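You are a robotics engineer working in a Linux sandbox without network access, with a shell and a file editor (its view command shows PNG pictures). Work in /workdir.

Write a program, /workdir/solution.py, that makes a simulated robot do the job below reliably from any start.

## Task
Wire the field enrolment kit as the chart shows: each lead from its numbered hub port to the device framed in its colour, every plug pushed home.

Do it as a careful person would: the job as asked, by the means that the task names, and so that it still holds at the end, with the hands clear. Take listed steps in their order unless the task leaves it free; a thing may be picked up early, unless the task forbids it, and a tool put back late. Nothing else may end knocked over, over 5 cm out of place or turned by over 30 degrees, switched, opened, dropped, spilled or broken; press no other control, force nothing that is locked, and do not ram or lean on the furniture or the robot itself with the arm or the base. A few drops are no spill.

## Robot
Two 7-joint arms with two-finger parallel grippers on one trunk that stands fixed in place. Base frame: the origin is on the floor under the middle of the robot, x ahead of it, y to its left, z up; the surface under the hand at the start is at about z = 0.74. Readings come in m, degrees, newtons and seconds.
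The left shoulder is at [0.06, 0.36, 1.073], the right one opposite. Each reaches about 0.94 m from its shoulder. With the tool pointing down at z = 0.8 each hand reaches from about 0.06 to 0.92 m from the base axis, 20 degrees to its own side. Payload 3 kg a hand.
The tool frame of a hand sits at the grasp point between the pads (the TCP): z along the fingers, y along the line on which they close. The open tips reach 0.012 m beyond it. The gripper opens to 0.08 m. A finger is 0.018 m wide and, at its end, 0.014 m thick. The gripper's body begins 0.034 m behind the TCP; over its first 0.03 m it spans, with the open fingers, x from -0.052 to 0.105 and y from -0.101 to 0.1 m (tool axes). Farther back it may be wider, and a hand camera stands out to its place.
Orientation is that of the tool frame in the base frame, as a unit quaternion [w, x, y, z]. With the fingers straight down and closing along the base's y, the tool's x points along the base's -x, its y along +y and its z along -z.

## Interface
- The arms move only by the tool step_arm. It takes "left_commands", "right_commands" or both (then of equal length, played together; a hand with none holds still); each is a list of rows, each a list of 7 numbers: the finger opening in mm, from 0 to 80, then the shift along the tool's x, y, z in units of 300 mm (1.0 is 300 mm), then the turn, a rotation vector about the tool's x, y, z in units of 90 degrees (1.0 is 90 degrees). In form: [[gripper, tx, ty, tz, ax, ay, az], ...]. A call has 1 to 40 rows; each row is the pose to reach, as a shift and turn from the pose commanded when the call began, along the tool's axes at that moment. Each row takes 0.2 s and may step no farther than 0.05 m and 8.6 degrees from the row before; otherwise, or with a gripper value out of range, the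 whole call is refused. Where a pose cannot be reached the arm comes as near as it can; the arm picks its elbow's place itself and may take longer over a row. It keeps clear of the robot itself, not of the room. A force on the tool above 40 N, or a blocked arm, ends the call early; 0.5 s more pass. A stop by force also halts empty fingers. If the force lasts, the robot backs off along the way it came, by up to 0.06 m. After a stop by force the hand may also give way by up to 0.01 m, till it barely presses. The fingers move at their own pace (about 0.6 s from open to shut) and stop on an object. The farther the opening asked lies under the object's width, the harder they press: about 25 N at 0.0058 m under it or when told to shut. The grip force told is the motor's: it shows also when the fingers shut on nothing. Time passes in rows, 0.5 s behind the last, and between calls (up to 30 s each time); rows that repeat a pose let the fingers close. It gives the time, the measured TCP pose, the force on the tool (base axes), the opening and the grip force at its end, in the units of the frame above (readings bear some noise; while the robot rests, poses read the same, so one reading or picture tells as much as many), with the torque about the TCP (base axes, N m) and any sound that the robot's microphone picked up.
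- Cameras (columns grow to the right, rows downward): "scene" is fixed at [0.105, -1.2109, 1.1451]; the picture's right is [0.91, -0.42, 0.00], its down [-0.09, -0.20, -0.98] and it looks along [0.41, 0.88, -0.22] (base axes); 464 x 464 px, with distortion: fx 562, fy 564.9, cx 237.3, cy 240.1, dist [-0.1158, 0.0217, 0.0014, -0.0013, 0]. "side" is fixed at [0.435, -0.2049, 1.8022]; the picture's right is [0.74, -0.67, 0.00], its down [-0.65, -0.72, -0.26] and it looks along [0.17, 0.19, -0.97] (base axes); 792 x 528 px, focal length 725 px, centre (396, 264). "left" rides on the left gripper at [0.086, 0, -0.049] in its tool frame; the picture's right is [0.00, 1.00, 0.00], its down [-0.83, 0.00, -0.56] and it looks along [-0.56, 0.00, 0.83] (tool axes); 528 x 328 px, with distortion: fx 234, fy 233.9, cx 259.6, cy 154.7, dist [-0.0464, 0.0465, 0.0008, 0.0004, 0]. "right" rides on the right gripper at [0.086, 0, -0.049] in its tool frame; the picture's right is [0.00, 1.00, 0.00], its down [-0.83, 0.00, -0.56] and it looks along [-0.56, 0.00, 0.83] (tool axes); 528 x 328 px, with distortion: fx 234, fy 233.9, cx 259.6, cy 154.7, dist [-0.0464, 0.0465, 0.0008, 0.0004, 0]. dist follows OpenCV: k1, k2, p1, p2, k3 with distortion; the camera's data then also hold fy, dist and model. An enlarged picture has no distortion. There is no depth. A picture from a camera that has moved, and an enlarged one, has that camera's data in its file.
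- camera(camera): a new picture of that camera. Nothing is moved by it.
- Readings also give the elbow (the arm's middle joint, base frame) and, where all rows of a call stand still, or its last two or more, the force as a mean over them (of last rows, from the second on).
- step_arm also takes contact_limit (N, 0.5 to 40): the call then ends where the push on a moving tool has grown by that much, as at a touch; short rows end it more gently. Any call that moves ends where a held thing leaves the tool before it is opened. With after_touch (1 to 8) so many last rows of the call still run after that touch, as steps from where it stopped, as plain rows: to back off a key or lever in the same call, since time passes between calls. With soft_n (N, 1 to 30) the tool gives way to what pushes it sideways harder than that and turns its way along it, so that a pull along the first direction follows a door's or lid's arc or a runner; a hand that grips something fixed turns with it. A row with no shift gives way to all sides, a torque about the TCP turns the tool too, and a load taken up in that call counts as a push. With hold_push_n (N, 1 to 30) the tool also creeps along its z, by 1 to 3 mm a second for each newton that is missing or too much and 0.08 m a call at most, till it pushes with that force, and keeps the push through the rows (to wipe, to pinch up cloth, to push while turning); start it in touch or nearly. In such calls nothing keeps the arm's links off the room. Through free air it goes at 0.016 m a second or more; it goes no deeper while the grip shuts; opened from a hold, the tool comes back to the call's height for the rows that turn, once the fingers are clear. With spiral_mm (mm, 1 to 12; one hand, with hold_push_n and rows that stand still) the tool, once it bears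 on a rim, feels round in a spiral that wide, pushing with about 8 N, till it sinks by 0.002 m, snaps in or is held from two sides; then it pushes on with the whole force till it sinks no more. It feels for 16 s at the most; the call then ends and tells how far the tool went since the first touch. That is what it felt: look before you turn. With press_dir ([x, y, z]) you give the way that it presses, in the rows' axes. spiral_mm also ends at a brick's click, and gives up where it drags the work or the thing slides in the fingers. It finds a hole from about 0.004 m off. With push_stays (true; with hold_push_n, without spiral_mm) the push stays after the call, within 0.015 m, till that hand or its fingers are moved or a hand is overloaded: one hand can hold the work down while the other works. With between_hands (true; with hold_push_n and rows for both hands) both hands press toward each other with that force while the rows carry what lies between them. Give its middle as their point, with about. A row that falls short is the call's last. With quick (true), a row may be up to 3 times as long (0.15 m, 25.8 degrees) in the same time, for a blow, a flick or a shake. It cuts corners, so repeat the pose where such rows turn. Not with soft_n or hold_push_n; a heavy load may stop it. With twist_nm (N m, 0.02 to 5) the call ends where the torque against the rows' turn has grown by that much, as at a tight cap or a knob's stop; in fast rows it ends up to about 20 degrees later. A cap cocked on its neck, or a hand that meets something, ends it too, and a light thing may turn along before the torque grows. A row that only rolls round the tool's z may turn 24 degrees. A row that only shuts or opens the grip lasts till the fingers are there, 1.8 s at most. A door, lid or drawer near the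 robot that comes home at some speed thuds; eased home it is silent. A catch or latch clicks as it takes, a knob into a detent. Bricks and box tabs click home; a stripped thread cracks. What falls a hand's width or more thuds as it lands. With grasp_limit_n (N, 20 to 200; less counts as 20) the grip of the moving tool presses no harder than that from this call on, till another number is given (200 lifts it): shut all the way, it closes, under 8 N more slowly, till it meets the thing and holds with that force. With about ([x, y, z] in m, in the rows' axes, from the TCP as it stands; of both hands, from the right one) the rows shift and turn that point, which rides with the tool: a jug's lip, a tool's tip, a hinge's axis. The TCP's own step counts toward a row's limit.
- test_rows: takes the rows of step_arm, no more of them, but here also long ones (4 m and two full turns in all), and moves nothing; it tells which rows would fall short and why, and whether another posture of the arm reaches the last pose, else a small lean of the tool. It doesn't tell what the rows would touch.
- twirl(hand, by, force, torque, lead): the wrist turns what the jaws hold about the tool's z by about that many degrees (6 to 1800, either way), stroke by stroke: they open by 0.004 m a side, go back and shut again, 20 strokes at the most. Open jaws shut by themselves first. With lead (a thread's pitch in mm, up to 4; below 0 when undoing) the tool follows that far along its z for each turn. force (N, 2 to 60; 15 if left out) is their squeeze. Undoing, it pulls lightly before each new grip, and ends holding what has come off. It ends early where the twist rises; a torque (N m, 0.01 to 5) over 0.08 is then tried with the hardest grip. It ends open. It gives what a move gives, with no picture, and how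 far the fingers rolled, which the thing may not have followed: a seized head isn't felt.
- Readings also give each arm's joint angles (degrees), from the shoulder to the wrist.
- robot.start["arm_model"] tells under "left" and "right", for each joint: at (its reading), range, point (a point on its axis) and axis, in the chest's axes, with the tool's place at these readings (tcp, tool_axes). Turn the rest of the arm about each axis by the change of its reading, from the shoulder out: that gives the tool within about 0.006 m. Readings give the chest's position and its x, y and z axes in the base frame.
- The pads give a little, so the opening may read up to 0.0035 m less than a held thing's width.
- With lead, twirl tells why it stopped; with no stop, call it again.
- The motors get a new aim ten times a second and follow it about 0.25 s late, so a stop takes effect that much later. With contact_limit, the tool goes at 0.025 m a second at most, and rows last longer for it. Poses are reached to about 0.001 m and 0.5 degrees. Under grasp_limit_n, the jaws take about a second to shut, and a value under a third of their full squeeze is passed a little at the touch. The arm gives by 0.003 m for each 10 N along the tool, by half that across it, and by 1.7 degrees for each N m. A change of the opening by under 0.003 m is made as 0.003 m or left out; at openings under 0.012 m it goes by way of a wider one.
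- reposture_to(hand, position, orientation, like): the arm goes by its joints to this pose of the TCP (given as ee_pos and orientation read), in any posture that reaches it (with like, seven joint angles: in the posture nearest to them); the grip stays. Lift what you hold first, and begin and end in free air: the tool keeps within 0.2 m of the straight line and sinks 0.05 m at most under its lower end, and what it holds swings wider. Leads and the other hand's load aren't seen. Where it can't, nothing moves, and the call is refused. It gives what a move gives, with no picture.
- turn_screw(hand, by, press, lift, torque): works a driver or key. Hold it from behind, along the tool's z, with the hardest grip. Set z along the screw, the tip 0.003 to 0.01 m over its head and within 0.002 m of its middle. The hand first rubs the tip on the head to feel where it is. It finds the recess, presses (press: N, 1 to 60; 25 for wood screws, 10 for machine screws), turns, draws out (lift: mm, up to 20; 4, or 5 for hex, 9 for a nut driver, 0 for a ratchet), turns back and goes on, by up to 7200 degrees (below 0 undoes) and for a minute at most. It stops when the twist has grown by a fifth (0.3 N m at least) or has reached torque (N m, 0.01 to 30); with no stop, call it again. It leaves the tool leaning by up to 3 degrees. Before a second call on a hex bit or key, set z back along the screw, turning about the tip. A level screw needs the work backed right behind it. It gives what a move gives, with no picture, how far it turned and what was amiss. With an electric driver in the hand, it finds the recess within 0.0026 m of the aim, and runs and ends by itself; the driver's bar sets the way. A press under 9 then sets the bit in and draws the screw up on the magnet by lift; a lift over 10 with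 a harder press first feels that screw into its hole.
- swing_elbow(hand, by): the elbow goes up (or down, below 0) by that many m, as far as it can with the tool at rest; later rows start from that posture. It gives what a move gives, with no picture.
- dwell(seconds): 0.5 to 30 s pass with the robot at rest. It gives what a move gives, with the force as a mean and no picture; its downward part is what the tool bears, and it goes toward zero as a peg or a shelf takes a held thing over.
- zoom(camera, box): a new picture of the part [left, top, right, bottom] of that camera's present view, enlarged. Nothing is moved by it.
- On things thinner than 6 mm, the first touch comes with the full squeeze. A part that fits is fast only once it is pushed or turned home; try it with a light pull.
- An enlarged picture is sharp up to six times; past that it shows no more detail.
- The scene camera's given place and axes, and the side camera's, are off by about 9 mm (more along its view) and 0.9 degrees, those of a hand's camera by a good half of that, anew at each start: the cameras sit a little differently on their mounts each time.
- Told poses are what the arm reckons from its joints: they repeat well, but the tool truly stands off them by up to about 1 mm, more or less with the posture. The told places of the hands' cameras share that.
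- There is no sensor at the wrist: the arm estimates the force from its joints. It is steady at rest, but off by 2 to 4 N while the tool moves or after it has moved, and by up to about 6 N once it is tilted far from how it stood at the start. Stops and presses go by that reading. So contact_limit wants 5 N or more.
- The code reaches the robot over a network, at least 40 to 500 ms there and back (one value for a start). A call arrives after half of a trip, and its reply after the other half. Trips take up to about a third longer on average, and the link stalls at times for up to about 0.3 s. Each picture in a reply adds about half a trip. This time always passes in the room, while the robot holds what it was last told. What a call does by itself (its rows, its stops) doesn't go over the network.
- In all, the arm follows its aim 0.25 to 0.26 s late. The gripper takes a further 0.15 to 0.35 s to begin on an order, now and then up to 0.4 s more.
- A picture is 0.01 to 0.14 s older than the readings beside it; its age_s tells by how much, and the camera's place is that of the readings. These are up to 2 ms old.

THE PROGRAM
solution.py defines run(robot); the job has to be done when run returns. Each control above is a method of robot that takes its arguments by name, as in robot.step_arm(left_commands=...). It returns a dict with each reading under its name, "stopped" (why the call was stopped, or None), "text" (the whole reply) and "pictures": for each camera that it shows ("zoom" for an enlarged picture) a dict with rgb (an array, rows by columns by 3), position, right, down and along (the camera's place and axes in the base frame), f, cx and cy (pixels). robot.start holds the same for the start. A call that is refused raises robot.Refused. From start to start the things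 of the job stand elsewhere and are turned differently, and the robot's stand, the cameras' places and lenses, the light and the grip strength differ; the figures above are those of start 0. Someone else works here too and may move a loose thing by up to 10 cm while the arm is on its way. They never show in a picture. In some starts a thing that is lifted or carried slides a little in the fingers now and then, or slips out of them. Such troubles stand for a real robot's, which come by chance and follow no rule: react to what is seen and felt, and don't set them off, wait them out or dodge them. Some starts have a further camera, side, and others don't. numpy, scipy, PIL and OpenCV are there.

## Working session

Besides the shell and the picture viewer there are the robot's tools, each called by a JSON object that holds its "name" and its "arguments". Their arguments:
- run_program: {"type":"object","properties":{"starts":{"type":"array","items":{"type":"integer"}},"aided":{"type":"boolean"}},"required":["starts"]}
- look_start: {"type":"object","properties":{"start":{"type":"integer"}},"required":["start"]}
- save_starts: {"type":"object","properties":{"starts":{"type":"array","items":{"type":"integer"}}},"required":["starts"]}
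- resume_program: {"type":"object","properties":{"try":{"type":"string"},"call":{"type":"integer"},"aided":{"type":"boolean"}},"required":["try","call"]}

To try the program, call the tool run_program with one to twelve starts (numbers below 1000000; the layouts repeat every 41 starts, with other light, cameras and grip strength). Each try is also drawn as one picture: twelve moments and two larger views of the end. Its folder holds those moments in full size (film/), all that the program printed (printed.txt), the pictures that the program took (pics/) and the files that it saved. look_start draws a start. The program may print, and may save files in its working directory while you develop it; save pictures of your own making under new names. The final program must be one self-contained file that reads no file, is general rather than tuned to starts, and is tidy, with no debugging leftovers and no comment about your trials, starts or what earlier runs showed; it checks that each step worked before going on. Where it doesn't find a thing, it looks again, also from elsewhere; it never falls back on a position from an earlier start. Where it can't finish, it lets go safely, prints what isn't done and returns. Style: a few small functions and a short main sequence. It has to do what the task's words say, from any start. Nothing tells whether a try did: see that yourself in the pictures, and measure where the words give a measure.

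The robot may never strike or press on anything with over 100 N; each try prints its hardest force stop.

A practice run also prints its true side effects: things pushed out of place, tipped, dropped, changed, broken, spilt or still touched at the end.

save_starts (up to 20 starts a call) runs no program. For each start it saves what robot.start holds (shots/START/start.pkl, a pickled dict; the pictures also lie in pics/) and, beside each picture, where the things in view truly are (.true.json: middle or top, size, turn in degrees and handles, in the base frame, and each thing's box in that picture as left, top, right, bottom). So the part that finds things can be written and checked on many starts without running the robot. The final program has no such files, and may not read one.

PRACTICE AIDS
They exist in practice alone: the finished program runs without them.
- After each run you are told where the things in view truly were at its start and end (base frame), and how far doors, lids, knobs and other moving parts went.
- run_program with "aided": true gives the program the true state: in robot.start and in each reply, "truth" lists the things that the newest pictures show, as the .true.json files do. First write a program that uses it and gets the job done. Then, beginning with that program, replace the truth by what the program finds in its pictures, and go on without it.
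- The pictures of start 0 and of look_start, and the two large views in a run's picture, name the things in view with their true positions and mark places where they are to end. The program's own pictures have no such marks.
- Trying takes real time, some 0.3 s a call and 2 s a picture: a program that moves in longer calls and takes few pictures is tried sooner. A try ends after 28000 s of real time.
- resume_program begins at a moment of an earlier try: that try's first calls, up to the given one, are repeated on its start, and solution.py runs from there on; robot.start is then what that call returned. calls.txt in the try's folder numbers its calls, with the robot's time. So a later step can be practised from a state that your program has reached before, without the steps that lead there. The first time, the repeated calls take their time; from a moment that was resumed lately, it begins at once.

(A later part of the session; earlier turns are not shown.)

```bash
cd /workdir && sed -n 1,420p src/d_act.py
```

```text
# ---------------------------------------------------------------- the job's state

class Job:
    """The hands and the sockets' places and states. A socket is (colour, "hub" or "device")."""

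    def __init__(self, hands, chart, devices):
        self.hands, self.chart = hands, chart
        self.sockets = {(colour, "hub"): y for colour, y in zip(chart, PORT_Y)}
        self.sockets.update({(colour, "device"): y for colour, y in devices.items()})
        self.approached, self.filled, self.pushed_home = set(), set(), set()
        self.attempts, self.moved, self.rolled = Counter(), Counter(), Counter()
        self.tried = {socket: Counter() for socket in self.sockets}

    def unfinished(self):
        return [socket for socket in self.sockets if socket not in self.filled & self.pushed_home]

    def loose_ends(self, colour):
        return 2 - sum(socket[0] == colour for socket in self.filled)

    def clearance(self, pose, opening):
        """The least distance (m) between a hand in this pose and the kit with its plugs."""
        span, unit = opening / 2 + 0.014, np.linspace(-1, 1, 21)
        outline = [mesh([-0.009, 0.009], span * unit, [0.012, -0.01]),
                   mesh([-0.020, 0.0, 0.020], 0.101 * unit, [-0.034, -0.05, -0.07, -0.09]),
                   mesh(-0.036 + 0.016 * unit, [-0.02, 0.0, 0.02], [-0.046, -0.06]),
                   mesh([0.06, 0.085, 0.105], [-0.03, 0.0, 0.03], [-0.04, -0.07]),
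                   mesh([-0.048, 0.048], [-0.03, 0.0, 0.03], [-0.1, -0.12, -0.14, -0.16, -0.18, -0.2])]
        points = pose[:3] + np.vstack([part.reshape(-1, 3) for part in outline]) @ tool_axes(*pose[3:]).T
        blocks = [(0.0, 0.0, 0.16, HUB_HEIGHT)]
        blocks += [(0.0, y, 0.036, KINDS[colour].device) for (colour, end), y in self.sockets.items() if end != "hub"]
        blocks += [(-0.031, self.sockets[each], KINDS[each[0]].width / 2, PORT_Z + 0.0065) for each in self.filled]
        return min(np.max([front - points[:, 0], np.abs(points[:, 1] - y) - half, points[:, 2] - top], 0).min()
                   for front, y, half, top in blocks)


def survey(job):
    """Map the leads and see which sockets are filled; look again from elsewhere while a plug is missing."""
    scene, job.filled = Scene(), set()
    first = 1 if min(job.hands, key=lambda hand: abs(hand.pose[1])).pose[1] > 0 else -1
    places = [(-0.165, 0.25 * first, 0.28), (-0.165, -0.25 * first, 0.28), (-0.14, 0.0, 0.24),
              (-0.11, 0.36, 0.2), (-0.11, -0.36, 0.2), (-0.24, 0.3, 0.24), (-0.24, -0.3, 0.24)]
    for count, place in enumerate(places):
        sure = [plug.colour for plug in scene.plugs if plug.score > 0.68] + list(filter(scene.overhang, KINDS))
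        if count >= 2 and all(sure.count(colour) >= job.loose_ends(colour) for colour in KINDS):
            break
        pose = np.array([*place, 0, -15, 0])
        hand = max(job.hands, key=lambda each: each.spare_reach(pose))
        if travel(job, hand, pose, grip=80) or hand.off_by(pose) < 0.08:
            view = hand.look()
            scene.add(view)
            job.filled |= {socket for socket in job.approached if sees_plug_in(view, socket[0], job.sockets[socket])}
    ends = [[plug for plug in scene.plugs if plug.colour == colour] + scene.overhang(colour) for colour in KINDS]
    scene.plugs = [plug for colour, plugs in zip(KINDS, ends) for plug in plugs[:job.loose_ends(colour)]]
    return scene


def make_way(job, hand, y):
    for other in job.hands:
        if other is not hand and other.side * (other.pose[1] - y) < 0.42:
            other.park()


def travel(job, hand, *poses, **options):
    """Move the empty hand over the kit and the leads to the first pose and on. Returns whether it got there."""
    goal = np.array(poses[0])
    make_way(job, hand, goal[1])
    for again in (False, True):
        if again or abs(hand.reading("joint angles")[2]) > 70:
            hand.unwind()
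        height = max(0.125, min(hand.pose[2], goal[2]))
        hand.move([*hand.pose[:2], max(hand.pose[2], height)], [*goal[:2], max(goal[2], height), *goal[3:]], *poses,
                  hold=1, **options)
        if hand.off_by(poses[-1]) < 0.005:
            return True
    return False


# ---------------------------------------------------------------- picking up

# A hold: the hand's pitch, its place back from and left of a plug's middle, and its spin from the plug's heading.
Hold = namedtuple("Hold", "pitch back left spin cost")
Grasp = namedtuple("Grasp", "hand pose opening back left spin cost")
SOCKET_HOLDS = [Hold(pitch, back, 0.0, 0, cost) for pitch, back, cost in (
    (14, 0.006, 0.0), (14, 0.010, 0.1), (23, 0.007, 0.1), (28, 0.010, 0.2), (32, 0.009, 0.25))]
# These only serve to lay a plug elsewhere: a pinch on its two end faces or across its corners, which gets at
# a plug right beside the kit, and holds from the front or on the cord.
HOLDS = SOCKET_HOLDS + [Hold(pitch, 0.0, -way * offset, 90 * way, cost) for way in (1, -1) for pitch, offset, cost in (
    (25, 0.0085, 0.9), (32, 0.0102, 1.0), (14, 0.007, 1.05), (32, 0.0135, 1.1))]
HOLDS += [Hold(30, 0.0, 0.0, way * spin, 1.3) for way in (1, -1) for spin in (25, 42, 138, 155)]
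HOLDS += [Hold(14, back, 0.0, spin, 1.2 + abs(back) * 5)
          for back in (-0.009, 0.003, 0.044, 0.06, 0.076, 0.092) for spin in (0, 180)]
HOLDS += [Hold(30, back, 0.0, spin, 1.8) for back in (0.048, 0.072, 0.096) for spin in (35, -35, 145, -145)]


def on_cord(hold):
    return hold.back > HALF_BODY


def on_ends(hold):
    return abs(hold.spin) == 90


def fits_socket(hold):
    return hold.spin == 0 and 0.004 < hold.back < HALF_BODY


def on_sides(hold):
    return hold.spin % 180 == 0 and not on_cord(hold)


def girth(hold, kind):
    return CORD_WIDTH if on_cord(hold) else np.abs(direction(hold.spin)) @ [kind.width, 2 * HALF_BODY]


def low_edge(pitch):
    """How far the fingertips' lowest edge lies under the TCP."""
    return direction(pitch) @ [0.012, 0.009]


def plugs_within(scene, frame, forward, sideways):
    """Whether a plug reaches into a box that is given ahead of and to both sides of a frame."""
    for plug in scene.plugs:
        kind = KINDS[plug.colour]
        outline = along(plug, np.linspace(-0.019, HALF_BODY + 0.6 * kind.tip, 14)[:, None],
                        np.linspace(-0.5, 0.5, 5) * kind.width).reshape(-1, 2)
        ahead, left = ((outline - [frame.x, frame.y]) @ turn("z", frame.heading)[:2, :2]).T
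        if ((forward[0] < ahead) & (ahead < forward[1]) & (np.abs(left) < sideways)).any():
            return True
    return False


def pose_at(spot, grasp):
    """The hand's pose that lays the held plug on a spot."""
    yaw = grasp.pose[3] + wrap(spot.heading + grasp.spin - grasp.pose[3])
    return np.array([*along(spot, -grasp.back, grasp.left), grasp.pose[2], yaw, grasp.pose[4], 0])


def socket_pose(job, socket, grasp, gap=0.0):
    """The hand's pose with the held plug's body this far before its socket."""
    rise = grasp.pose[2] - KINDS[socket[0]].height / 2
    return np.array([-gap - HALF_BODY - grasp.back, job.sockets[socket], PORT_Z + rise, 0, grasp.pose[4], 0])


def can_insert(job, socket, grasp):
    home = socket_pose(job, socket, grasp)
    return (fits_socket(grasp) and home[4] > 0 and grasp.hand.spare_reach(home) > -0.002
            and job.clearance(home, KINDS[socket[0]].width) > 0.001)


def hold_place(scene, plug, hold):
    """The hand's place and yaw for this hold."""
    if not on_cord(hold):
        return Plug(plug.colour, *along(plug, -hold.back, hold.left), plug.heading + hold.spin, 0)
    cord, index = scene.trace(plug), round((hold.back - 0.024) / 0.004)
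    ahead = cord[index - 2] - cord[index + 2]
    return Plug(plug.colour, *cord[index], bearing(ahead) + hold.spin, 0)


def plan_hold(scene, cords, plug, hold):
    """The hand's place, its opening, the fingertips' height and the cost of the other cords there; or None."""
    kind, place, pads = KINDS[plug.colour], hold_place(scene, plug, hold), np.linspace(-0.007, 0.013, 10)[:, None]
    opening = girth(hold, kind) + (0.005 if hold.spin % 180 == 0 else 0.02 if on_cord(hold) else 0.007)
    reach, across = opening / 2 + 0.0145, np.linspace(-1, 1, 31)
    if plugs_within(scene.without(plug), place, pads[[0, -1], 0], reach) or plug.score == UNSEEN and not on_cord(hold):
        return None
    if on_ends(hold):
        over = scene.read(cords, along(plug, 0.022 * across[:, None] - 0.011, 0.3 * kind.width * across)).mean()
        return place, opening, kind.height - 0.0058 - 0.6 * (abs(hold.left) - 0.0095), 20 * over
    under = scene.read(cords, along(place, pads, reach * across)).mean()
    over = scene.read(cords, along(place, pads, 0.3 * girth(hold, kind) * across)).mean()
    if on_cord(hold):
        return place, opening, 0.0005, 12 * under + 8 * over
    return place, opening, 0.004 if under > 0.02 else 0.001, 2 * under + 8 * over


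def plan_grasps(job, scene, plug, socket, holds=HOLDS):
    """The ways to take this plug for this socket, the best first."""
    cords, grasps = scene.others(plug.colour), []
    for hold in holds:
        plan = plan_hold(scene, cords, plug, hold)
        for hand in job.hands if plan else ():
            place, opening, height, crowding = plan
            yaw = wrap(place.heading + 45 * hand.side) - 45 * hand.side
            pose = np.array([place.x, place.y, height + low_edge(hold.pitch), yaw, hold.pitch, 0])
            if hand.spare_reach(pose) > 0 and job.clearance(pose, opening) > (0.001 if on_ends(hold) else 0.003):
                grasp = Grasp(hand, pose, opening, *hold[1:])
                spare = min(hand.spare_reach(socket_pose(job, socket, grasp)), hand.spare_reach(pose))
                tried = job.tried[socket][hand, hold.back, hold.spin]
                relay = fits_socket(grasp) and not can_insert(job, socket, grasp)
                strain = 0.008 * max(abs(yaw) - 120, 0) - 0.3 * spare
                grasps.append(grasp._replace(cost=hold.cost + crowding + strain + 0.35 * tried + 0.9 * relay))
    return sorted(grasps, key=lambda grasp: grasp.cost)


def grips(hand, size, give=0.0017):
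    """Whether the shut fingers hold something of this size."""
    return -give < hand.reading("opening") - size < give - 0.001


def holding(grasp, kind):
    least = girth(grasp, kind) if on_ends(grasp) or on_cord(grasp) else kind.height
    most = np.hypot(kind.width, kind.height) - 0.001 if on_sides(grasp) else girth(grasp, kind)
    return least - 0.003 < grasp.hand.reading("opening") < most + 0.002


def look_closely(job, scene, plug, grasp):
    """Look at the plug from close by, if need be twice. Returns the best map of it and the plug, or None if gone."""
    hand, target = grasp.hand, [*(grasp.pose[:2] + [plug.x, plug.y]) / 2, 0.005]
    close = Scene((max(plug.x - 0.14, -0.37), min(plug.x + 0.14, -0.002)), (plug.y - 0.14, plug.y + 0.14))
    yaw, seen, looks = np.clip(grasp.pose[3], -100, 100), [], 0
    for pose in (aim(target, yaw, -15, 0.21), aim(target, yaw, 10, 0.22), aim(target, 0, 10, 0.22),
                 aim(target, 0, -30, 0.21)):
        if looks == 2 or (seen and seen[0].score > 0.85):
            break
        if pose[0] < 0 < hand.spare_reach(pose) and travel(job, hand, pose, grip=1000 * grasp.opening):
            seen = [each for each in close.add(hand.look([100, 5, 420, 235])).plugs
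                    if each.colour == plug.colour and np.hypot(each.x - plug.x, each.y - plug.y) < 0.02]
            looks += 1
    if seen:
        return close, seen[0]
    body = along(plug, np.linspace(-0.01, 0.01, 5)[:, None], np.linspace(-0.004, 0.004, 3))
    gone = looks and plug.score != UNSEEN and close.read(close.masks[plug.colour], body).mean() < 0.3
    return scene, None if gone else plug


def pick(job, grasp, kind):
    """Come down on the plug and take it. Returns the grasp as it came out, or None."""
    hand, above = grasp.hand, grasp.pose + [0, 0, 0.016, 0, 0, 0]
    if not travel(job, hand, above + [0, 0, 0.035, 0, 0, 0], grip=1000 * grasp.opening):
        return None
    hand.move(above, step=0.018, hold=1)
    if hand.off_by(above) < 0.003:
        hand.move(grasp.pose, step=0.004, contact_limit=7)
    if hand.off_by(grasp.pose) < (0.011 if on_ends(grasp) else 0.007):
        hand.shift(grip=0, hold=1, touching=True)
        if holding(grasp, kind):
            return grasp._replace(pose=hand.measured())
        hand.shift(grip=1000 * grasp.opening, hold=1)
    hand.shift(dz=0.06)
    return None


# ---------------------------------------------------------------- plugging in and laying down

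def carry(job, hand, goal):
    """Take the held plug to a pose before the kit, by a way that lays the slack cord down without a twist."""
    start, across = hand.pose, goal[1] - hand.pose[1]
    make_way(job, hand, goal[1])
    bight = [min(start[0] + 0.25 * abs(across), -0.1), start[1] + 0.4 * across, 0.062, 0.4 * start[3]]
    front = [np.clip(start[0], -0.16, -0.14), goal[1], 0.06, *goal[3:]]
    hand.move([*start[:2], 0.04], bight, front, goal + [-0.01, 0, 0.02, 0, 0, 0], goal, step=0.03, hold=1)
    return hand.off_by(goal) < 0.005


def regauge(job, socket, grasp):
    """The grasp, corrected by a picture of how the plug really sits between the fingers."""
    hand, kind = grasp.hand, KINDS[socket[0]]
    pose = hand.measured()
    pivot = pose[:3] + 0.008 * tool_axes(*pose[3:])[:, 2]
    middle = pose[:3] + [grasp.back, 0, kind.height / 2 - grasp.pose[2]]
    lift, tilt = see_held(hand.look([170, 195, 362, 314]), pivot, middle, kind)
    back, _, up = middle - pivot + turn("y", tilt) @ (pivot - pose[:3] + [0, 0, lift])
    level = grasp._replace(back=back, pose=np.array([*grasp.pose[:2], kind.height / 2 - up, 0, pose[4] - tilt, 0]))
    if abs(tilt) > (3 if can_insert(job, socket, level) else 6):
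        return level
    return grasp._replace(pose=grasp.pose - [0, 0, lift + 0.02 * direction(tilt)[1], 0, 0, 0])


def push_home(hand, rim):
    """Push the plug ever harder until it snaps in, unless its tip stays on the socket's rim or it jams."""
    x = -np.inf
    for force in (16, 20, 24, 28, 31, 33, 34, 35, 35):
        before, x = x, hand.measured()[0]
        if hand.snapped or (force > 24 and x < rim + 0.004) or (force > 33 and x < before + 0.0004):
            break
        hand.move([x + force / 3300], step=0.004, hold=1, touching=True)
    return hand.snapped


def let_go(hand, kind):
    hand.move(hand.measured()[:1], touching=True)
    hand.shift(grip=1000 * kind.width + 6, hold=1)
    hand.move(hand.pose[:3] + [-0.004, 0, 0.02], hand.pose[:3] + [-0.02, 0, 0.06])


def plug_in(job, socket, grasp):
    """Carry the held plug to its socket and push it home. Returns the grasp as it is now."""
    hand, kind = grasp.hand, KINDS[socket[0]]
    job.approached.add(socket)
    arrived = carry(job, hand, socket_pose(job, socket, grasp, kind.tip + 0.022))
    for feel in (False, True):
        if not arrived or not grips(hand, kind.width):
            break
        grasp = regauge(job, socket, grasp)
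        if not can_insert(job, socket, grasp):
            break
        rim, hand.snapped = socket_pose(job, socket, grasp, kind.tip), False
        hand.move(rim - [0.012, 0, 0, 0, 0, 0], rim - [0.005, 0, 0, 0, 0, 0], hold=1)
        hand.move(socket_pose(job, socket, grasp), step=0.002, contact_limit=7)
        if feel:
            hand.shift(hold=9, hold_push_n=18, spiral_mm=4, press_dir=tool_axes(*hand.pose[3:])[0].tolist())
            hand.pose = hand.measured()
        if push_home(hand, rim[0]):
            let_go(hand, kind)
            job.pushed_home.add(socket)
            break
        hand.move([rim[0] - 0.008], rim - [0.022, 0, 0, 0, 0, 0], step=0.01, hold=1)
    return grasp


def reseat(job, socket):
    """Take hold of a plug that sits in its socket without having been heard to snap in, and push it home."""
    kind = KINDS[socket[0]]
    job.filled.remove(socket)
    for hand, pitch in itertools.product(job.hands, (14, 23, 29)):
        grasp = Grasp(hand, np.array([0, 0, 0.001 + low_edge(pitch), 0, pitch, 0]), 0, 0.009, 0, 0, 0)
        pose = socket_pose(job, socket, grasp, 0.002)
        if can_insert(job, socket, grasp) and travel(job, hand, pose + [-0.004, 0, 0.03, 0, 0, 0],
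                                                     grip=1000 * kind.width + 6):
            hand.move(pose, step=0.004, contact_limit=7)
            hand.shift(grip=0, hold=1, touching=True)
            if grips(hand, kind.width):
                hand.snapped = False
                push_home(hand, -np.inf)
                job.pushed_home.add(socket)
            return let_go(hand, kind)


def far_end(job, scene, plug):
    """Where the other end of this plug's lead is, and whether it is plugged in."""
    for socket in job.filled:
        if socket[0] == plug.colour:
            return np.array([-2 * HALF_BODY, job.sockets[socket]]), True
    ends = [[other.x, other.y] for other in scene.plugs if other.colour == plug.colour and other != plug]
    return np.array(ends[0] if ends else scene.trace(plug, CORD_SPAN)[-1]), False


def cramp(job, socket, plug):
    """By how much a device end lies too far inward: while its hub end is loose, so that the cord will rest in a loop;
    after that, so that the cords to the nearer devices will fall on it."""
    (colour, end), side = socket, np.sign(job.sockets[socket])
    if end == "hub":
        return 0.0
    if (colour, "hub") not in job.filled:
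        return max(0.27 - side * (plug.y - job.sockets[colour, "hub"]), 0.0)
    nearer = [side * y for other, y in job.sockets.items()
              if other[1] == "device" and other not in job.filled and 0 < side * y < abs(job.sockets[socket])]
    return max(max(nearer, default=-1) + 0.06 - max(-0.15 - plug.x, 0) - side * plug.y, 0.0)


def easy_to_take(job, scene, spot, socket):
    """Whether a plug on this spot can be taken straight to its socket, even if its cord turns it a little."""
    return all(any(can_insert(job, socket, grasp) for grasp in plan_grasps(job, scene, turned, socket, SOCKET_HOLDS))
               for turned in (spot._replace(heading=spot.heading + swing) for swing in (-15, 15)))


def rolling_poses(spot):
    """The hand's poses that turn a plug on this spot about its cord, with the fingertips on its two ends."""
    kind, yaw = KINDS[spot.colour], wrap(2 * spot.heading + 180) / 2
    centre = [*along(spot, kind.tip / 2, 0.0), kind.width / 2]
    return [np.array([*(centre - 0.0166 * tool_axes(yaw, pitch)[:, 2]), yaw, pitch, 0])
            for pitch in np.linspace(34, -40, 11)]


def can_roll(job, hand, spot):
    return all(hand.spare_reach(pose) > 0 and job.clearance(pose, 0.053) > 0.03 for pose in rolling_poses(spot)[::5])


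def free_spot(job, scene, plug, socket, grasp, stretch):
    """A spot for the held plug where it is easy to take again; if asked, to roll over with its cord stretched."""
    hand, (anchor, plugged), spots = grasp.hand, far_end(job, scene, plug), []
    cords, unit = scene.others(plug.colour), np.linspace(-1, 1, 13)
    taut = CORD_SPAN if stretch else np.hypot(plug.x - anchor[0], plug.y - anchor[1])
    for x, y in itertools.product(np.arange(-0.262, -0.11, 0.009), np.arange(-0.51, 0.52, 0.015)):
        span, outward = np.linalg.norm([x, y] - anchor), bearing([x, y] - anchor)
        if (plugged and span > CORD_SPAN) or np.hypot(x - plug.x, y - plug.y) < 0.03:
            continue
        headings = {np.clip(plug.heading, -most, most) for most in (100, 75, 50)} | {np.clip(outward, -100, 100)}
        for heading in {outward} if stretch else headings:
            spot = Plug(plug.colour, x, y, heading, 0)
            under = scene.read(cords, along(spot, 0.03 * unit[:, None], 0.026 * unit)).mean(0)
            way = (0.6 * np.linalg.norm(pose_at(spot, grasp)[:2] - hand.pose[:2])
                   + 0.003 * abs(wrap(heading - plug.heading)))
            lie = ((4 if stretch else 1) * max(taut - span, 0) + 3 * max(span - CORD_SPAN - 0.045, 0)
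                   + 0.004 * max(abs(wrap(heading - outward)) - 60, 0) * (span > 0.4))
            place = under.mean() + 3 * under[3:10].mean() + 5 * cramp(job, socket, spot) + 2 * max(-0.22 - x, 0)
            spots.append((way + lie + place, spot))
    free = []
    for _, spot in sorted(spots):
        pose = pose_at(spot, grasp)
        if (hand.spare_reach(pose) > 0 and job.clearance(pose, grasp.opening) > 0.003
                and not plugs_within(scene, spot, (-0.036 - grasp.back, 0.05 if stretch else 0.036), 0.032)):
            if (not stretch or can_roll(job, hand, spot)) and easy_to_take(job, scene, spot, socket):
                return spot
            free.append(spot)
    return max(free, default=plug, key=lambda spot: stretch and can_roll(job, hand, spot))


def roll_flat(hand, spot, way):
    """Pinch the plug that lies on its side on this spot by its ends, roll it over one way or the other and let go."""
    poses, up = rolling_poses(spot)[::way], np.array([0, 0, 1, 0, 0, 0])
    opening = 1000 * (2 * HALF_BODY + KINDS[spot.colour].tip) + 10
    hand.move(poses[0] + 0.03 * up, poses[0] + 0.012 * up, grip=opening, step=0.02, hold=1)
    hand.move(poses[0], step=0.004, contact_limit=7)
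    if hand.off_by(poses[0]) < 0.006:
        hand.shift(grip=0, hold=1, touching=True)
        if hand.reading("opening") > 0.025:
            hand.move(*(pose + 0.004 * up for pose in poses), hold=1, contact_limit=15)
            hand.shift(dz=-0.007, step=0.004, contact_limit=7)
        hand.shift(grip=opening, hold=2)
    hand.shift(dz=0.04)


def lay_down(job, scene, plug, socket, grasp):
    """Lay the held plug on a free spot. One that lay on its side is rolled flat there, with its cord stretched."""
    hand, (x, y, z) = grasp.hand, grasp.hand.pose[:3]
    grasp = grasp._replace(pose=np.array([*grasp.pose[:3], hand.pose[3], max(grasp.pose[4], -20), 0]))
    on_side = on_sides(grasp) and not grips(hand, KINDS[plug.colour].width)
    pose = pose_at(free_spot(job, scene, plug, socket, grasp, on_side), grasp)
```

```bash
cd /workdir && sed -n 414,440p src/d_act.py && cat src/e_plan.py && cat src/xdev.py
```

```text
def lay_down(job, scene, plug, socket, grasp):
    """Lay the held plug on a free spot. One that lay on its side is rolled flat there, with its cord stretched."""
    hand, (x, y, z) = grasp.hand, grasp.hand.pose[:3]
    grasp = grasp._replace(pose=np.array([*grasp.pose[:3], hand.pose[3], max(grasp.pose[4], -20), 0]))
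    on_side = on_sides(grasp) and not grips(hand, KINDS[plug.colour].width)
    pose = pose_at(free_spot(job, scene, plug, socket, grasp, on_side), grasp)
    make_way(job, hand, pose[1])
    passes_cords = any(min(y, pose[1]) - 0.03 < job.sockets[each] < max(y, pose[1]) + 0.03 for each in job.filled)
    clear, high = (-0.115, pose[2] + 0.05) if passes_cords else (-0.08, pose[2] + 0.03)
    if not hand.move([x - 0.002, y, max(z, high - 0.012)], [min(x, clear), y, high], [*pose[:2], high, *pose[3:]],
                     step=0.02, contact_limit=12):
        back = [min(x, clear), y] - hand.pose[:2]
        hand.shift(*back * 0.04 / max(np.linalg.norm(back), 0.04), step=0.01, contact_limit=12)
    hand.move([*hand.pose[:2], pose[2]], step=0.004, contact_limit=7)
    hand.shift(grip=1000 * grasp.opening + 4, hold=3)
    heading = hand.pose[3] - grasp.spin
    spot = Plug(plug.colour, *(hand.pose[:2] + grasp.back * direction(heading)), heading, 0)
    hand.shift(dz=0.06)
    if on_side and can_roll(job, hand, spot):
        roll_flat(hand, spot, (-1) ** job.rolled[socket])
        job.rolled[socket] += 1

# ---------------------------------------------------------------- the order of work

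def lies_over(scene, upper, lower):
    """How much more of the second cord than of the first is hidden where the two meet."""
    widths = [scene.masks[colour].sum(0) for colour in (upper, lower)]
    lines = []
    for colour, width in zip((upper, lower), widths):
        seen = np.flatnonzero(width > 2)
        middle = np.arange(len(scene.points)) @ scene.masks[colour][:, seen] / width[seen]
        lines.append(np.interp(np.arange(len(width)), seen, middle, left=np.nan, right=np.nan))
    meeting = np.abs(lines[0] - lines[1]) < 2.5
    return np.minimum(widths[0], 4)[meeting].sum() - np.minimum(widths[1], 4)[meeting].sum()


def hub_order(job, scene):
    """The order for the hub ends that leaves no cord hooked round another."""
    ends = {}
    for colour in KINDS:
        plugs = sorted((plug for plug in scene.plugs if plug.colour == colour), key=lambda plug: -plug.y)
        ends[colour] = (plugs[0], plugs[-1]) if plugs else (Plug(colour, -0.2, 0, 0, 0),) * 2
    sides = {colour: np.sign(job.sockets[colour, "device"]) for colour in KINDS}
    wishes = []
    for one, other in itertools.combinations(KINDS, 2):
        (a, b), (c, d) = ends[one], ends[other]
        nearer = [np.interp(y, [b.y, a.y], [b.x, a.x]) > np.interp(y, [d.y, c.y], [d.x, c.x])
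                  for y in (min(a.y, c.y), max(b.y, d.y))]
        if nearer[0] == nearer[1]:
            first = nearer[0]
        else:
            first = lies_over(scene, one, other) > 0
            if sides[one] != sides[other] and nearer[0] == (sides[one] < 0):
                first = not first
        apart = abs(job.sockets[one, "hub"] - job.sockets[other, "hub"])
        weight = 0.3 if sides[one] == sides[other] else 1 + (apart / 0.1) ** 3
        wishes.append((one, other, weight) if first else (other, one, weight))
    return min(itertools.permutations(KINDS),
               key=lambda order: sum(weight for one, other, weight in wishes if order.index(one) > order.index(other)))


def loose_plugs(job, scene):
    """The loose plug for each empty socket: of a lead's two, the one on the device's side goes to the device."""
    plugs = {}
    for colour in KINDS:
        ends = sorted((plug for plug in scene.plugs if plug.colour == colour),
                      key=lambda plug: plug.y * job.sockets[colour, "device"])
        plugs.update(zip([(colour, end) for end in ("hub", "device") if (colour, end) not in job.filled], ends))
    return plugs


def handle(job, scene, plug, socket, planned, insert):
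    """Take a plug and plug it in if that is asked and the hold allows it; else lay it where it is easier to take."""
    kind, (close, seen) = KINDS[plug.colour], look_closely(job, scene, plug, planned)
    grasp = seen and min(plan_grasps(job, close, seen, socket), default=None,
                         key=lambda each: each.cost + 0.2 * (each.hand is not planned.hand))
    chosen, tried = grasp or planned, job.tried[socket]
    tried[chosen.hand, chosen.back, chosen.spin] += 1
    job.pushed_home.discard(socket)
    grasp = grasp and pick(job, grasp, kind)
    if grasp is None:
        return
    for hold in tried:
        tried[hold] /= 2
    if insert and grips(grasp.hand, kind.width) and can_insert(job, socket, grasp):
        grasp = plug_in(job, socket, grasp)
    if socket not in job.pushed_home and grasp.hand.reading("opening") > 0.002:
        lay_down(job, scene.without(plug), seen, socket, grasp)


def in_the_way(job, socket, other, plug):
    """Whether the loose plug for another socket had better be moved before this socket is filled."""
    below = other != socket and plug.x > -0.07 and abs(plug.y - job.sockets[socket]) < 0.06
    leeway = 0.11 if (other[0], "hub") not in job.filled else 0.025 if socket[1] == "device" else np.inf
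    return below or plug.x < TABLE_EDGE + 0.013 or cramp(job, other, plug) > leeway


def make_room(job, scene, socket):
    """Move one plug that is in the way or at the table's edge, the latter first. Returns whether there was one."""
    for other, plug in sorted(loose_plugs(job, scene).items(), key=lambda item: item[1].x > TABLE_EDGE + 0.013):
        if in_the_way(job, socket, other, plug) and job.moved[other, socket[1]] < 3:
            for grasp in plan_grasps(job, scene, plug, other)[:1]:
                if grasp.cost < 2:
                    job.moved[other, socket[1]] += 1
                    handle(job, scene, plug, other, grasp, False)
                    return True
    return False


def advance(job, scene, socket):
    """One attempt to bring a plug nearer to being home in this socket. Returns whether there was anything to try."""
    plugs = loose_plugs(job, scene)
    if socket in job.filled:
        reseat(job, socket)
    elif socket in plugs:
        near = [each for each, plug in plugs.items()
                if np.hypot(plug.x - plugs[socket].x, plug.y - plugs[socket].y) < 0.055]
        ways = [(each, grasp) for each in near for grasp in plan_grasps(job, scene, plugs[each], each)]
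        if not ways:
            return False
        each, grasp = min(ways, key=lambda way: way[1].cost + 1.5 * (way[0] != socket))
        handle(job, scene, plugs[each], each, grasp, each == socket)
    else:
        return False
    job.attempts[socket] += 1
    return True


def wire(job, order):
    """Plug in the hub ends in this order and then the device ends; a stubborn one waits for the others."""
    sockets = [(colour, "hub") for colour in order]
    sockets += sorted(((colour, "device") for colour in KINDS), key=lambda socket: abs(job.sockets[socket]))
    while True:
        scene = survey(job)
        todo = [socket for socket in sockets if socket in job.unfinished() and job.attempts[socket] < MOST_ATTEMPTS]
        todo.sort(key=lambda socket: job.attempts[socket] // 6)
        if not any(make_room(job, scene, socket) or advance(job, scene, socket) for socket in todo):
            return


def prepare(robot, hands):
    """Find the hub, the chart and the devices. Returns the job, or None."""
    if not find_hub(robot, hands):
        return None
    hands = [hand for hand in hands if calibrate(take_turn(hands, hand))]
    chart = hands and read_chart(hands[-1])
    devices = chart and find_devices(hands)
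    return Job(hands, chart, devices) if devices else None


def withdraw(hand):
    """Set down whatever the hand still holds and take it clear of the kit."""
    with contextlib.suppress(hand.robot.Refused):
        if hand.grip == 0 and hand.reading("opening") > 0.002:
            hand.move([min(hand.pose[0], -0.1)], [min(hand.pose[0], -0.1), hand.pose[1], 0.02], contact_limit=10)
            hand.shift(grip=30, hold=2)
        hand.park()


def run(robot):
    hands, job = [Hand(robot, "left"), Hand(robot, "right")], None
    try:
        job = prepare(robot, hands)
        if job:
            wire(job, hub_order(job, survey(job)))
    except robot.Refused as refusal:
        print("The robot refused a call:", refusal)
    for hand in hands:
        withdraw(hand)
    if job is None:
        print("Not done: the hub, its chart or the devices could not be made out; no lead is plugged in.")
        return
    for colour, end in job.unfinished():
        print(f"Not done: the {colour} lead is not home in its {end} socket.")

# ================================================================ dev
import time, pickle, inspect, base64
np.set_printoptions(suppress=True, linewidth=200, precision=4)
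LIMIT = 5000
N = [0]; T0 = time.time(); G = {'t': 0}
def log(*a):
    with open('log.txt', 'a') as f: print('[%d t=%.0f r=%.0f]' % (N[0], G['t'], time.time() - T0), *a, file=f)
def mm(p): return '(' + ' '.join('%.1f' % (v * (1000 if i < 3 else 1)) for i, v in enumerate(p)) + ')'
def ps(p): return '%s(%.0f %.0f %.0f %.2f)' % (p.colour[:3], p.x * 1e3, p.y * 1e3, p.heading, p.score)
def js(h): return 'J' + str(h.reading('joint angles').round().astype(int).tolist()).replace(' ', '')
def truth(job, *cols):
    h = job.hands[0]; out = []
    for t in h.robot.truth or []:
        if 'plug' in t['name'] and (not cols or t['name'].split()[0] in cols):
            c = turn('z', -h.frame[3]) @ (np.array(t['centre']) - h.frame[:3])
            out.append('%s%s y%.0f t%.0f' % (t['name'][:3], mm(c), wrap(t['yaw'] + 90), t['tilt']))
    log('TRUTH', '; '.join(out))
class Spy:
    def __init__(s, r):
        s.r = r; s.start = r.start; s.Refused = r.Refused; s.truth = r.start.get('truth')
    def __getattr__(s, k):
        f = getattr(s.r, k)
        def g(**kw):
            L = f(**kw); N[0] += 1; G['t'] = L.get('t', G['t'])
            if 'truth' in L and L['truth']: s.truth = L['truth']
            for l in L['text'].split('\n'):
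                if not l.startswith(('t:', 'left_', 'right_', 'chest', 'left joints', 'right joints')) and 'stops so far' not in l and l.strip() and k in ('step_arm', 'reposture_to', 'swing_elbow') and 'as was asked' not in l and not l.startswith('done'):
                    log('      >', l[:150])
            return L
        return g
Hand.force = lambda s: turn("z", -s.frame[3]) @ s.reading("ft_force")
_look = Hand.look
def look(s, box=None):
    v = _look(s, box)
    pickle.dump((v.picture, s.frame, s.mount, s.name, s.measured(), s.robot.truth, G.get('ctx')), open('p%03d_%s.pkl' % (N[0], inspect.stack()[1].function), 'wb'))
    return v
Hand.look = look
_move = Hand.move
def move(s, *w, **k):
    r = _move(s, *w, **k)
    if 'contact_limit' in k or 'hold_push_n' in k or k.get('touching') or not r:
        log('    ', s.name[0], 'to', mm(w[-1]), 'at', mm(s.measured()), 'F', s.force().round(0), 'op %.1f' % (1e3 * s.reading('opening')), '' if r else 'STOP')
    return r
Hand.move = move
def spy(name, before=None, after=None):
    f = globals()[name]
    def g(*a, **k):
        if name == 'survey' and time.time() - T0 > LIMIT: raise a[0].hands[0].robot.Refused('dev time limit')
        if before: log(name, before(*a, **k))
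        r = f(*a, **k)
        if after: log(name, '->', after(r, *a))
        return r
    globals()[name] = g
def gs(g): return g and '%s %s b%.0f s%d c%.2f' % (g.hand.name[0], mm(g.pose), g.back * 1e3, g.spin, g.cost)
def _sv(r, job):
    G['job'] = job
    pickle.dump(dict(hands=[(h.name, h.frame, h.mount) for h in job.hands], chart=job.chart, sockets=job.sockets, done=job.filled & job.pushed_home, order=G.get('order'), plugs=[tuple(p) for p in r.plugs]), open('s%03d.pkl' % N[0], 'wb'))
    now = sorted(r.plugs, key=lambda p: (p.y < 0, -p.x)); old = G.get('plugs', []); G['plugs'] = now
    same = lambda p, ps_: any(p.colour == q.colour and np.hypot(p.x - q.x, p.y - q.y) < 0.004 and abs(wrap(p.heading - q.heading)) < 8 for q in ps_)
    odd = [t for t in (job.hands[0].robot.truth or []) if 'plug' in t['name'] and 0.7475 < t['centre'][2] < 0.77]
    return '%d: ' % len(now) + ' '.join(ps(p) for p in now if not same(p, old)) + ''.join(' ^%s%.0f' % (t['name'][:3], (t['centre'][2] - .74) * 1e3) for t in odd)
spy('survey', None, _sv)
spy('calibrate', None, lambda r, h: (h.name, r, h.frame, h.mount))
spy('find_devices', None, lambda r, *a: r and {k: round(float(v) * 1e3, 1) for k, v in r.items()})
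spy('read_chart', None, lambda r, *a: r)
spy('hub_order', None, lambda r, *a: G.update(order=r) or r)
spy('handle', lambda job, scene, plug, socket, g, ins: '%s %s %s %s' % (ps(plug), socket[1], gs(g), '' if ins else 'ASIDE'))
spy('look_closely', None, lambda r, job, sc, *a: r[1] and ps(r[1]) + (' SURVEY' if r[0] is sc else ''))
spy('pick', lambda job, g, kind: gs(g), lambda r, *a: 'ok' if r else 'MISS')
spy('plug_in', lambda job, socket, g: G.update(sock=socket) or socket, lambda r, job, socket, g: socket in job.pushed_home)
_rg = regauge
def regauge(job, socket, g):
    G['ctx'] = (socket, g.pose, g.back, 0); return _rg(job, socket, g)
spy('see_held', None, lambda r, *a: 'lift %.1f tilt %.0f' % (r[0] * 1e3, r[1]))
spy('lay_down', lambda job, scene, plug, *a: ps(plug))
spy('free_spot', None, lambda r, *a: (ps(r), a[-1]))
_un = Hand.unwind
def unwind(s):
    a = js(s); _un(s); log('unwind', s.name, a, js(s))
Hand.unwind = unwind
spy('roll_flat', None, lambda r, h, k, way: way * 1e-3)
spy('reseat', lambda job, s: s)
STATE = None
MODE = None
_run = run
def run(robot):
    robot = Spy(robot)
    if STATE:
        st = pickle.loads(base64.b64decode(STATE)); N[0] = st['n']
        hands = []
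        for name, frame, mount in st['hands']:
            h = Hand(robot, name); h.mount = mount; h.set_frame(frame); hands.append(h)
        job = Job(hands, st['chart'], {c: y for (c, e), y in st['sockets'].items() if e == 'device'}); job.pushed_home = set(st['done']); job.filled = set(st['done'])
        job.approached = set(st['done'])
        G['order'] = st['order']
        if 'experiment' in globals(): return experiment(job)
        order = st['order']
        if not order: order = hub_order(job, survey(job))
        wire(job, order)
        for h in job.hands: withdraw(h)
    else:
        _run(robot); job = G.get('job')
    log('DONE', job and job.unfinished()); print('DONE', job and job.unfinished())
```

```bash
cd /workdir && cat src/c_scene.py && cat ed.py b.sh st.sh && ls
```

```text
# ---------------------------------------------------------------- seeing the leads

def nearest_colour(tint, centre):
    """The index in KINDS of the vivid colour that lies in the same direction from this centre as a tint, or -1."""
    turns = np.stack([np.abs(np.angle((tint - centre) * np.conj(kind.tint - centre))) if name != "white"
                      else np.full(tint.shape, np.inf) for name, kind in KINDS.items()])
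    return np.where(turns.min(0) < 0.6, turns.argmin(0), -1)


def lead_masks(top, table):
    """For each colour, how surely (0 to 1) each pixel of a top view shows that lead."""
    tint, light = chroma(top, table)
    white, strength = KINDS["white"].tint, np.abs(tint)
    bare = ((strength < 0.16) & (light > 0.3)).astype(np.float32)[..., None]
    share = cv2.blur(bare, (51, 51))
    faint, bright = chroma(top, (cv2.blur(top * bare, (51, 51)) + 0.02 * table) / (share[..., None] + 0.02))
    # A thin cord's tint is mixed with the table's, and that of a plug's glossy top with white.
    plain = np.where(light > 0.15, nearest_colour(tint, 0), -1)
    vivid = (strength > 0.17) | ((faint.real > 0.05) & (faint.imag < -0.02) & (bright > 0.95))
    glossy = np.where((light > 0.3) & vivid & (np.abs(tint - white) > 0.2), nearest_colour(tint, white), -1)
    masks = {name: cv2.morphologyEx(np.uint8(glossy == index), cv2.MORPH_OPEN, np.ones((7, 7)))
             for index, name in enumerate(KINDS)}
    plain[np.any(list(masks.values()), 0)] = -1
    for index, (name, kind) in enumerate(KINDS.items()):
        masks[name] = np.maximum(masks[name], np.clip((strength / abs(kind.tint) - 0.4) / 0.3, 0, 1) * (plain == index))
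    masks["white"] = (np.clip((-faint.real - 0.06) / 0.07, 0, 1) * np.clip((bright - 0.85) / 0.25, 0, 1)
                      * (strength < 0.48) * (np.abs(tint.imag) < 0.11) * (share > 0.2))
    return masks


def along(plug, forward, sideways):
    """Points (x, y) given ahead of and to the left of a plug's middle."""
    cos, sin = direction(plug.heading)
    return np.stack([plug.x + forward * cos - sideways * sin, plug.y + forward * sin + sideways * cos], -1)


class Scene:
    """A map of the table in front of the kit, in millimetres: a mask for each lead, and the loose plugs."""

    def __init__(self, xs=(-0.34, -0.002), ys=(-0.58, 0.58)):
        self.points = mesh(np.arange(*xs, 0.001), np.arange(*ys, 0.001), 0.0055)
        self.masks = {name: np.zeros(self.points.shape[:2], np.float32) for name in KINDS}
        self.seen_from = np.full(self.points.shape[:2], np.inf)
        self.plugs = []

    def read(self, mask, points):
        index = np.moveaxis((points - self.points[0, 0, :2]) / 0.001, -1, 0)
        return ndimage.map_coordinates(mask, index, order=1)

    def others(self, colour):
        return np.max([mask for name, mask in self.masks.items() if name != colour], 0)

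    def without(self, plug):
        rest = copy.copy(self)
        rest.plugs = [other for other in self.plugs if other != plug]
        return rest

    def add(self, view):
        top = view.sample(self.points)
        visible = ndimage.minimum_filter(top.sum(2), 5) > 0
        distance = np.where(visible, np.linalg.norm(self.points - view.origin, axis=-1), np.inf)
        closer, self.seen_from = distance < self.seen_from, np.minimum(distance, self.seen_from)
        for name, mask in lead_masks(top, table_colour(view)).items():
            mask = (mask * visible).astype(np.float32)
            self.masks[name][closer] = mask[closer]
            self.plugs += self.find_plugs(name, mask, view)
        kept = []
        for plug in sorted(self.plugs, key=lambda each: -each.score):
            if all(np.hypot(plug.x - other.x, plug.y - other.y) > (0.024 if plug.colour == other.colour else 0.008)
                   for other in kept):
                kept.append(plug)
        self.plugs = kept
        return self

    def find_plugs(self, colour, mask, view):
        bulk = cv2.GaussianBlur(mask, (0, 0), 4.0)
        peaks = np.argwhere((bulk == cv2.dilate(bulk, np.ones((21, 21)))) & (bulk > 0.55))
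        peaks = sorted(peaks, key=lambda peak: -bulk[tuple(peak)])[:8]
        kind = KINDS[colour]
        plugs = [self.fit_plug(colour, mask, view, *self.points[tuple(peak)][:2], *section)
                 for peak in peaks for section in ((kind.width, kind.height), (kind.height, kind.width))]
        return [plug for plug in plugs if plug.score > 0.6 and plug.x > TABLE_EDGE]

    def fit_plug(self, colour, mask, view, x, y, width, height):
        """Fit the outline of a plug's body, with the cord leaving it at the back, to a lead's mask."""
        slant = (np.array([x, y]) - view.origin[:2]) / view.origin[2]
        smear, unit, heading = slant * (height / 2 - 0.001), np.linspace(-1, 1, 5), 0.0
        for reach, swing, count in ((0.009, 180, 37), (0.003, 12, 9), (0.001, 3, 7)):
            shifts = np.linspace(-reach, reach, 7)
            trials = mesh(x + shifts, y + shifts, heading + np.linspace(-swing, swing, count)).reshape(-1, 3)
            plugs = Plug(colour, *trials.T[..., None], 0)
            cos, sin = direction(plugs.heading)
            long = HALF_BODY + np.abs(smear[0] * cos + smear[1] * sin)
            wide = width / 2 + np.abs(smear[1] * cos - smear[0] * sin)

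            def mean(forward, sideways):
                return self.read(mask, along(plugs, forward, sideways)).mean(1)

            def edges(gap):
                ends = np.array([-0.36, 0.36]) * width
                return (mean(0.011 * unit, wide + gap) + mean(0.011 * unit, -wide - gap)
                        + 0.4 * mean(long + gap, ends) + mean(-long - gap, ends)) / 3.4

            boot = mean(-long - 0.004 + 0.002 * unit, 0.0) - mean(long + 0.004 + 0.002 * unit, 0.0)
            cord = mean(-0.030 + 0.008 * unit, 0.0) - mean(0.034 + 0.006 * unit, 0.0)
            scores = (0.55 * edges(-0.0015) + 0.25 * mean(0.012 * unit, 0.0) - 0.6 * edges(0.002)
                      + 0.05 * boot + 0.14 * cord + 0.01 * np.sign(y) * sin[:, 0])
            x, y, heading = trials[scores.argmax()]
        return Plug(colour, *([x, y] - slant * (height / 2 - self.points[0, 0, 2])), wrap(heading), scores.max())

    def overhang(self, colour):
        """Stand-ins for a plug that hangs over the table's edge: the place where its cord leaves the table, if any."""
        seen = self.points[(self.masks[colour] > 0.5) & (self.points[..., 0] > TABLE_EDGE)][:, :2]
        rim = seen[seen[:, 0] < TABLE_EDGE + 0.008]
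        if len(rim) < 20:
            return []
        place = rim[np.argsort(rim[:, 1])[len(rim) // 2]]
        outward = place - seen[np.linalg.norm(seen - place, axis=1) < 0.05].mean(0)
        return [Plug(colour, *place, bearing(outward), UNSEEN)]

    def trace(self, plug, length=0.16):
        """Points every 4 mm along the cord behind a plug."""
        points, heading = [along(plug, -0.024, 0.0)], plug.heading + 180
        across = np.linspace(-0.006, 0.006, 13)
        while len(points) * 0.004 < length:
            ahead = Plug(plug.colour, *points[-1], heading, 0)
            weight = self.read(self.masks[plug.colour], along(ahead, 0.004, across))
            offset = weight @ across / (weight.sum() + 0.5)
            points.append(along(ahead, 0.004, offset))
            heading += 0.3 * np.degrees(offset / 0.004)
        return np.array(points)


def sees_plug_in(view, colour, y):
    """Whether a plug of this colour stands out from the socket at y."""
    kind = KINDS[colour]
    top = mesh(np.linspace(-0.027, -0.009, 10), y + np.linspace(-0.3, 0.3, 5) * kind.width, PORT_Z + kind.height / 2)
    tint, light = chroma(view.sample(top), table_colour(view))
    alike = (np.abs(tint - kind.tint) < 0.33) & (light > (0.9 if colour == "white" else 0.42))
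    return np.sum(alike.mean(1) > 0.7) >= 4


def edge_contrast(view, points, step):
    """How sharply (0 to 1) the colour changes across these points, in the direction of the step."""
    sides = np.array([view.sample(points + step), view.sample(points - step)])
    change = np.log((sides[0] + 12) / (sides[1] + 12)) * (sides.sum(-1, keepdims=True) > 0).all(0)
    size = np.linalg.norm(change - 0.6 * change.mean(-1, keepdims=True), axis=-1)
    return np.minimum(size / 0.25, 0.85) + 0.15 * size / (size + 0.3)


def see_held(view, pivot, middle, kind):
    """By how much a held plug sits higher (m) and tips its nose up (degrees) about a pivot than it should."""
    view.rgb = cv2.GaussianBlur(view.rgb, (0, 0), 1.2)
    trials = mesh(np.arange(-0.007, 0.007, 0.00025), [-0.0012, 0.0, 0.0012], np.arange(-12, 60)).reshape(-1, 3)
    lift, aside, tilt = trials.T
    cos, sin = direction(tilt)

    def line(forward, up):
        x, _, z = middle - pivot + [forward, 0, up]
        points = pivot + np.stack([x * cos - z * sin, aside, x * sin + z * cos + lift], -1)
        return points[:, None] + mesh(0.0, kind.width * np.array([-0.38, -0.31, 0.31, 0.38]), 0.0)

    def hues(points):
        shades = np.log(12 + view.sample(points))
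        return shades - shades.mean(-1, keepdims=True)

    long, high, step = HALF_BODY - 0.0008, kind.height / 2 - 0.0003, np.array([0, 0, 0.0005])
    edges = edge_contrast(view, line(long, high), step) + edge_contrast(view, line(-long, -high), step)
    inside = hues(np.hstack([line(long, high - 0.001), line(0, high), line(-long, high), line(-long, 0),
                             line(-long, 0.001 - high)]))
    mottle = np.linalg.norm(inside.std(1), axis=-1)
    # Where the top is taken to be seen edge on, none of the plug's colour may show above it.
    own, above = inside.mean(1), hues(line(long, high + 0.0012)).mean(1)
    edge_on = np.radians(tilt) + np.arctan2(view.origin[2] - pivot[2], pivot[0] - view.origin[0]) < 0.1
    spill = edge_on * np.clip((own * above).sum(1) / ((own * own).sum(1) + 0.1) - 0.15, 0, 0.4)
    best = np.argmax(edges.mean(1) - 2 * mottle - 2 * spill - 0.007 * np.abs(tilt) - 25 * np.abs(lift))
    return lift[best], tilt[best]
def sub(f,a,b,n=1):
    f='src/'+{'a':'a_base','b':'b_kit','c':'c_scene','d':'d_act','e':'e_plan','x':'xdev'}[f]+'.py'
    s=open(f).read(); assert s.count(a)>=1,(f,a); assert n==0 or s.count(a)==n,(s.count(a),a); open(f,'w').write(s.replace(a,b))
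def func(f,name,text):
    "replace a top-level function/class or a method"
    import re
    f='src/'+{'a':'a_base','b':'b_kit','c':'c_scene','d':'d_act','e':'e_plan','x':'xdev'}[f]+'.py'
    L=open(f).read().split('\n')
    i=[k for k,l in enumerate(L) if re.match(r'\s*(def|class) %s\b'%name,l)]; assert len(i)==1,(name,i); i=i[0]
    ind=len(L[i])-len(L[i].lstrip()); j=i+1
    while j<len(L) and (not L[j].strip() or len(L[j])-len(L[j].lstrip())>ind): j+=1
    while not L[j-1].strip(): j-=1
    L[i:j]=text.strip('\n').split('\n') if text.strip() else []
    open(f,'w').write('\n'.join(L))
#!/bin/bash
cd /workdir; cat src/[a-f]_*.py "$@" > solution.py
#!/bin/bash
# st.sh RUN CALL [extra files]: build solution.py for a resume from that survey
cd /workdir; r=$(ls -d runs/$1*|head -1); n=$2; shift; shift
python3 - <<P > src/xstate.py
import pickle,base64
st=pickle.load(open('$r/s%03d.pkl'%$n,'rb')); st['n']=$n; st.pop('plugs',None)
print('STATE = %r'%base64.b64encode(pickle.dumps(st)).decode())
P
./b.sh src/xdev.py src/xstate.py "$@"
b.sh
base0.py
base1.py
cal0.pkl
cal0.py
col0.py
cols.pkl
dv.py
e1.py
ed.py
ends.py
held.pkl
held0.pkl
kit0.pkl
kit0.py
lg.sh
lib0.py
log.txt
miss.pkl
mont.py
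pairs.py
pics
pk.py
runs
shots
sm.py
solution.py
src
src_v1
src_v2
src_v3
src_v4
src_v5
src_v6
src_v7
st.sh
start0
sv.py
t_cl.py
t_cmp.py
t_col.py
t_col2.py
t_cov2.py
t_cover.py
t_det.py
t_dev.py
t_drag.py
t_first.py
t_flip.py
t_gl.py
t_held.py
t_held2.py
t_held3.py
t_hub.py
t_in.py
t_ins.py
t_look.py
t_map.py
t_mask.py
t_miss.py
t_op.py
t_pk.py
t_plan.py
t_reach.py
t_slide.py
t_why.py
tab.py
v
```

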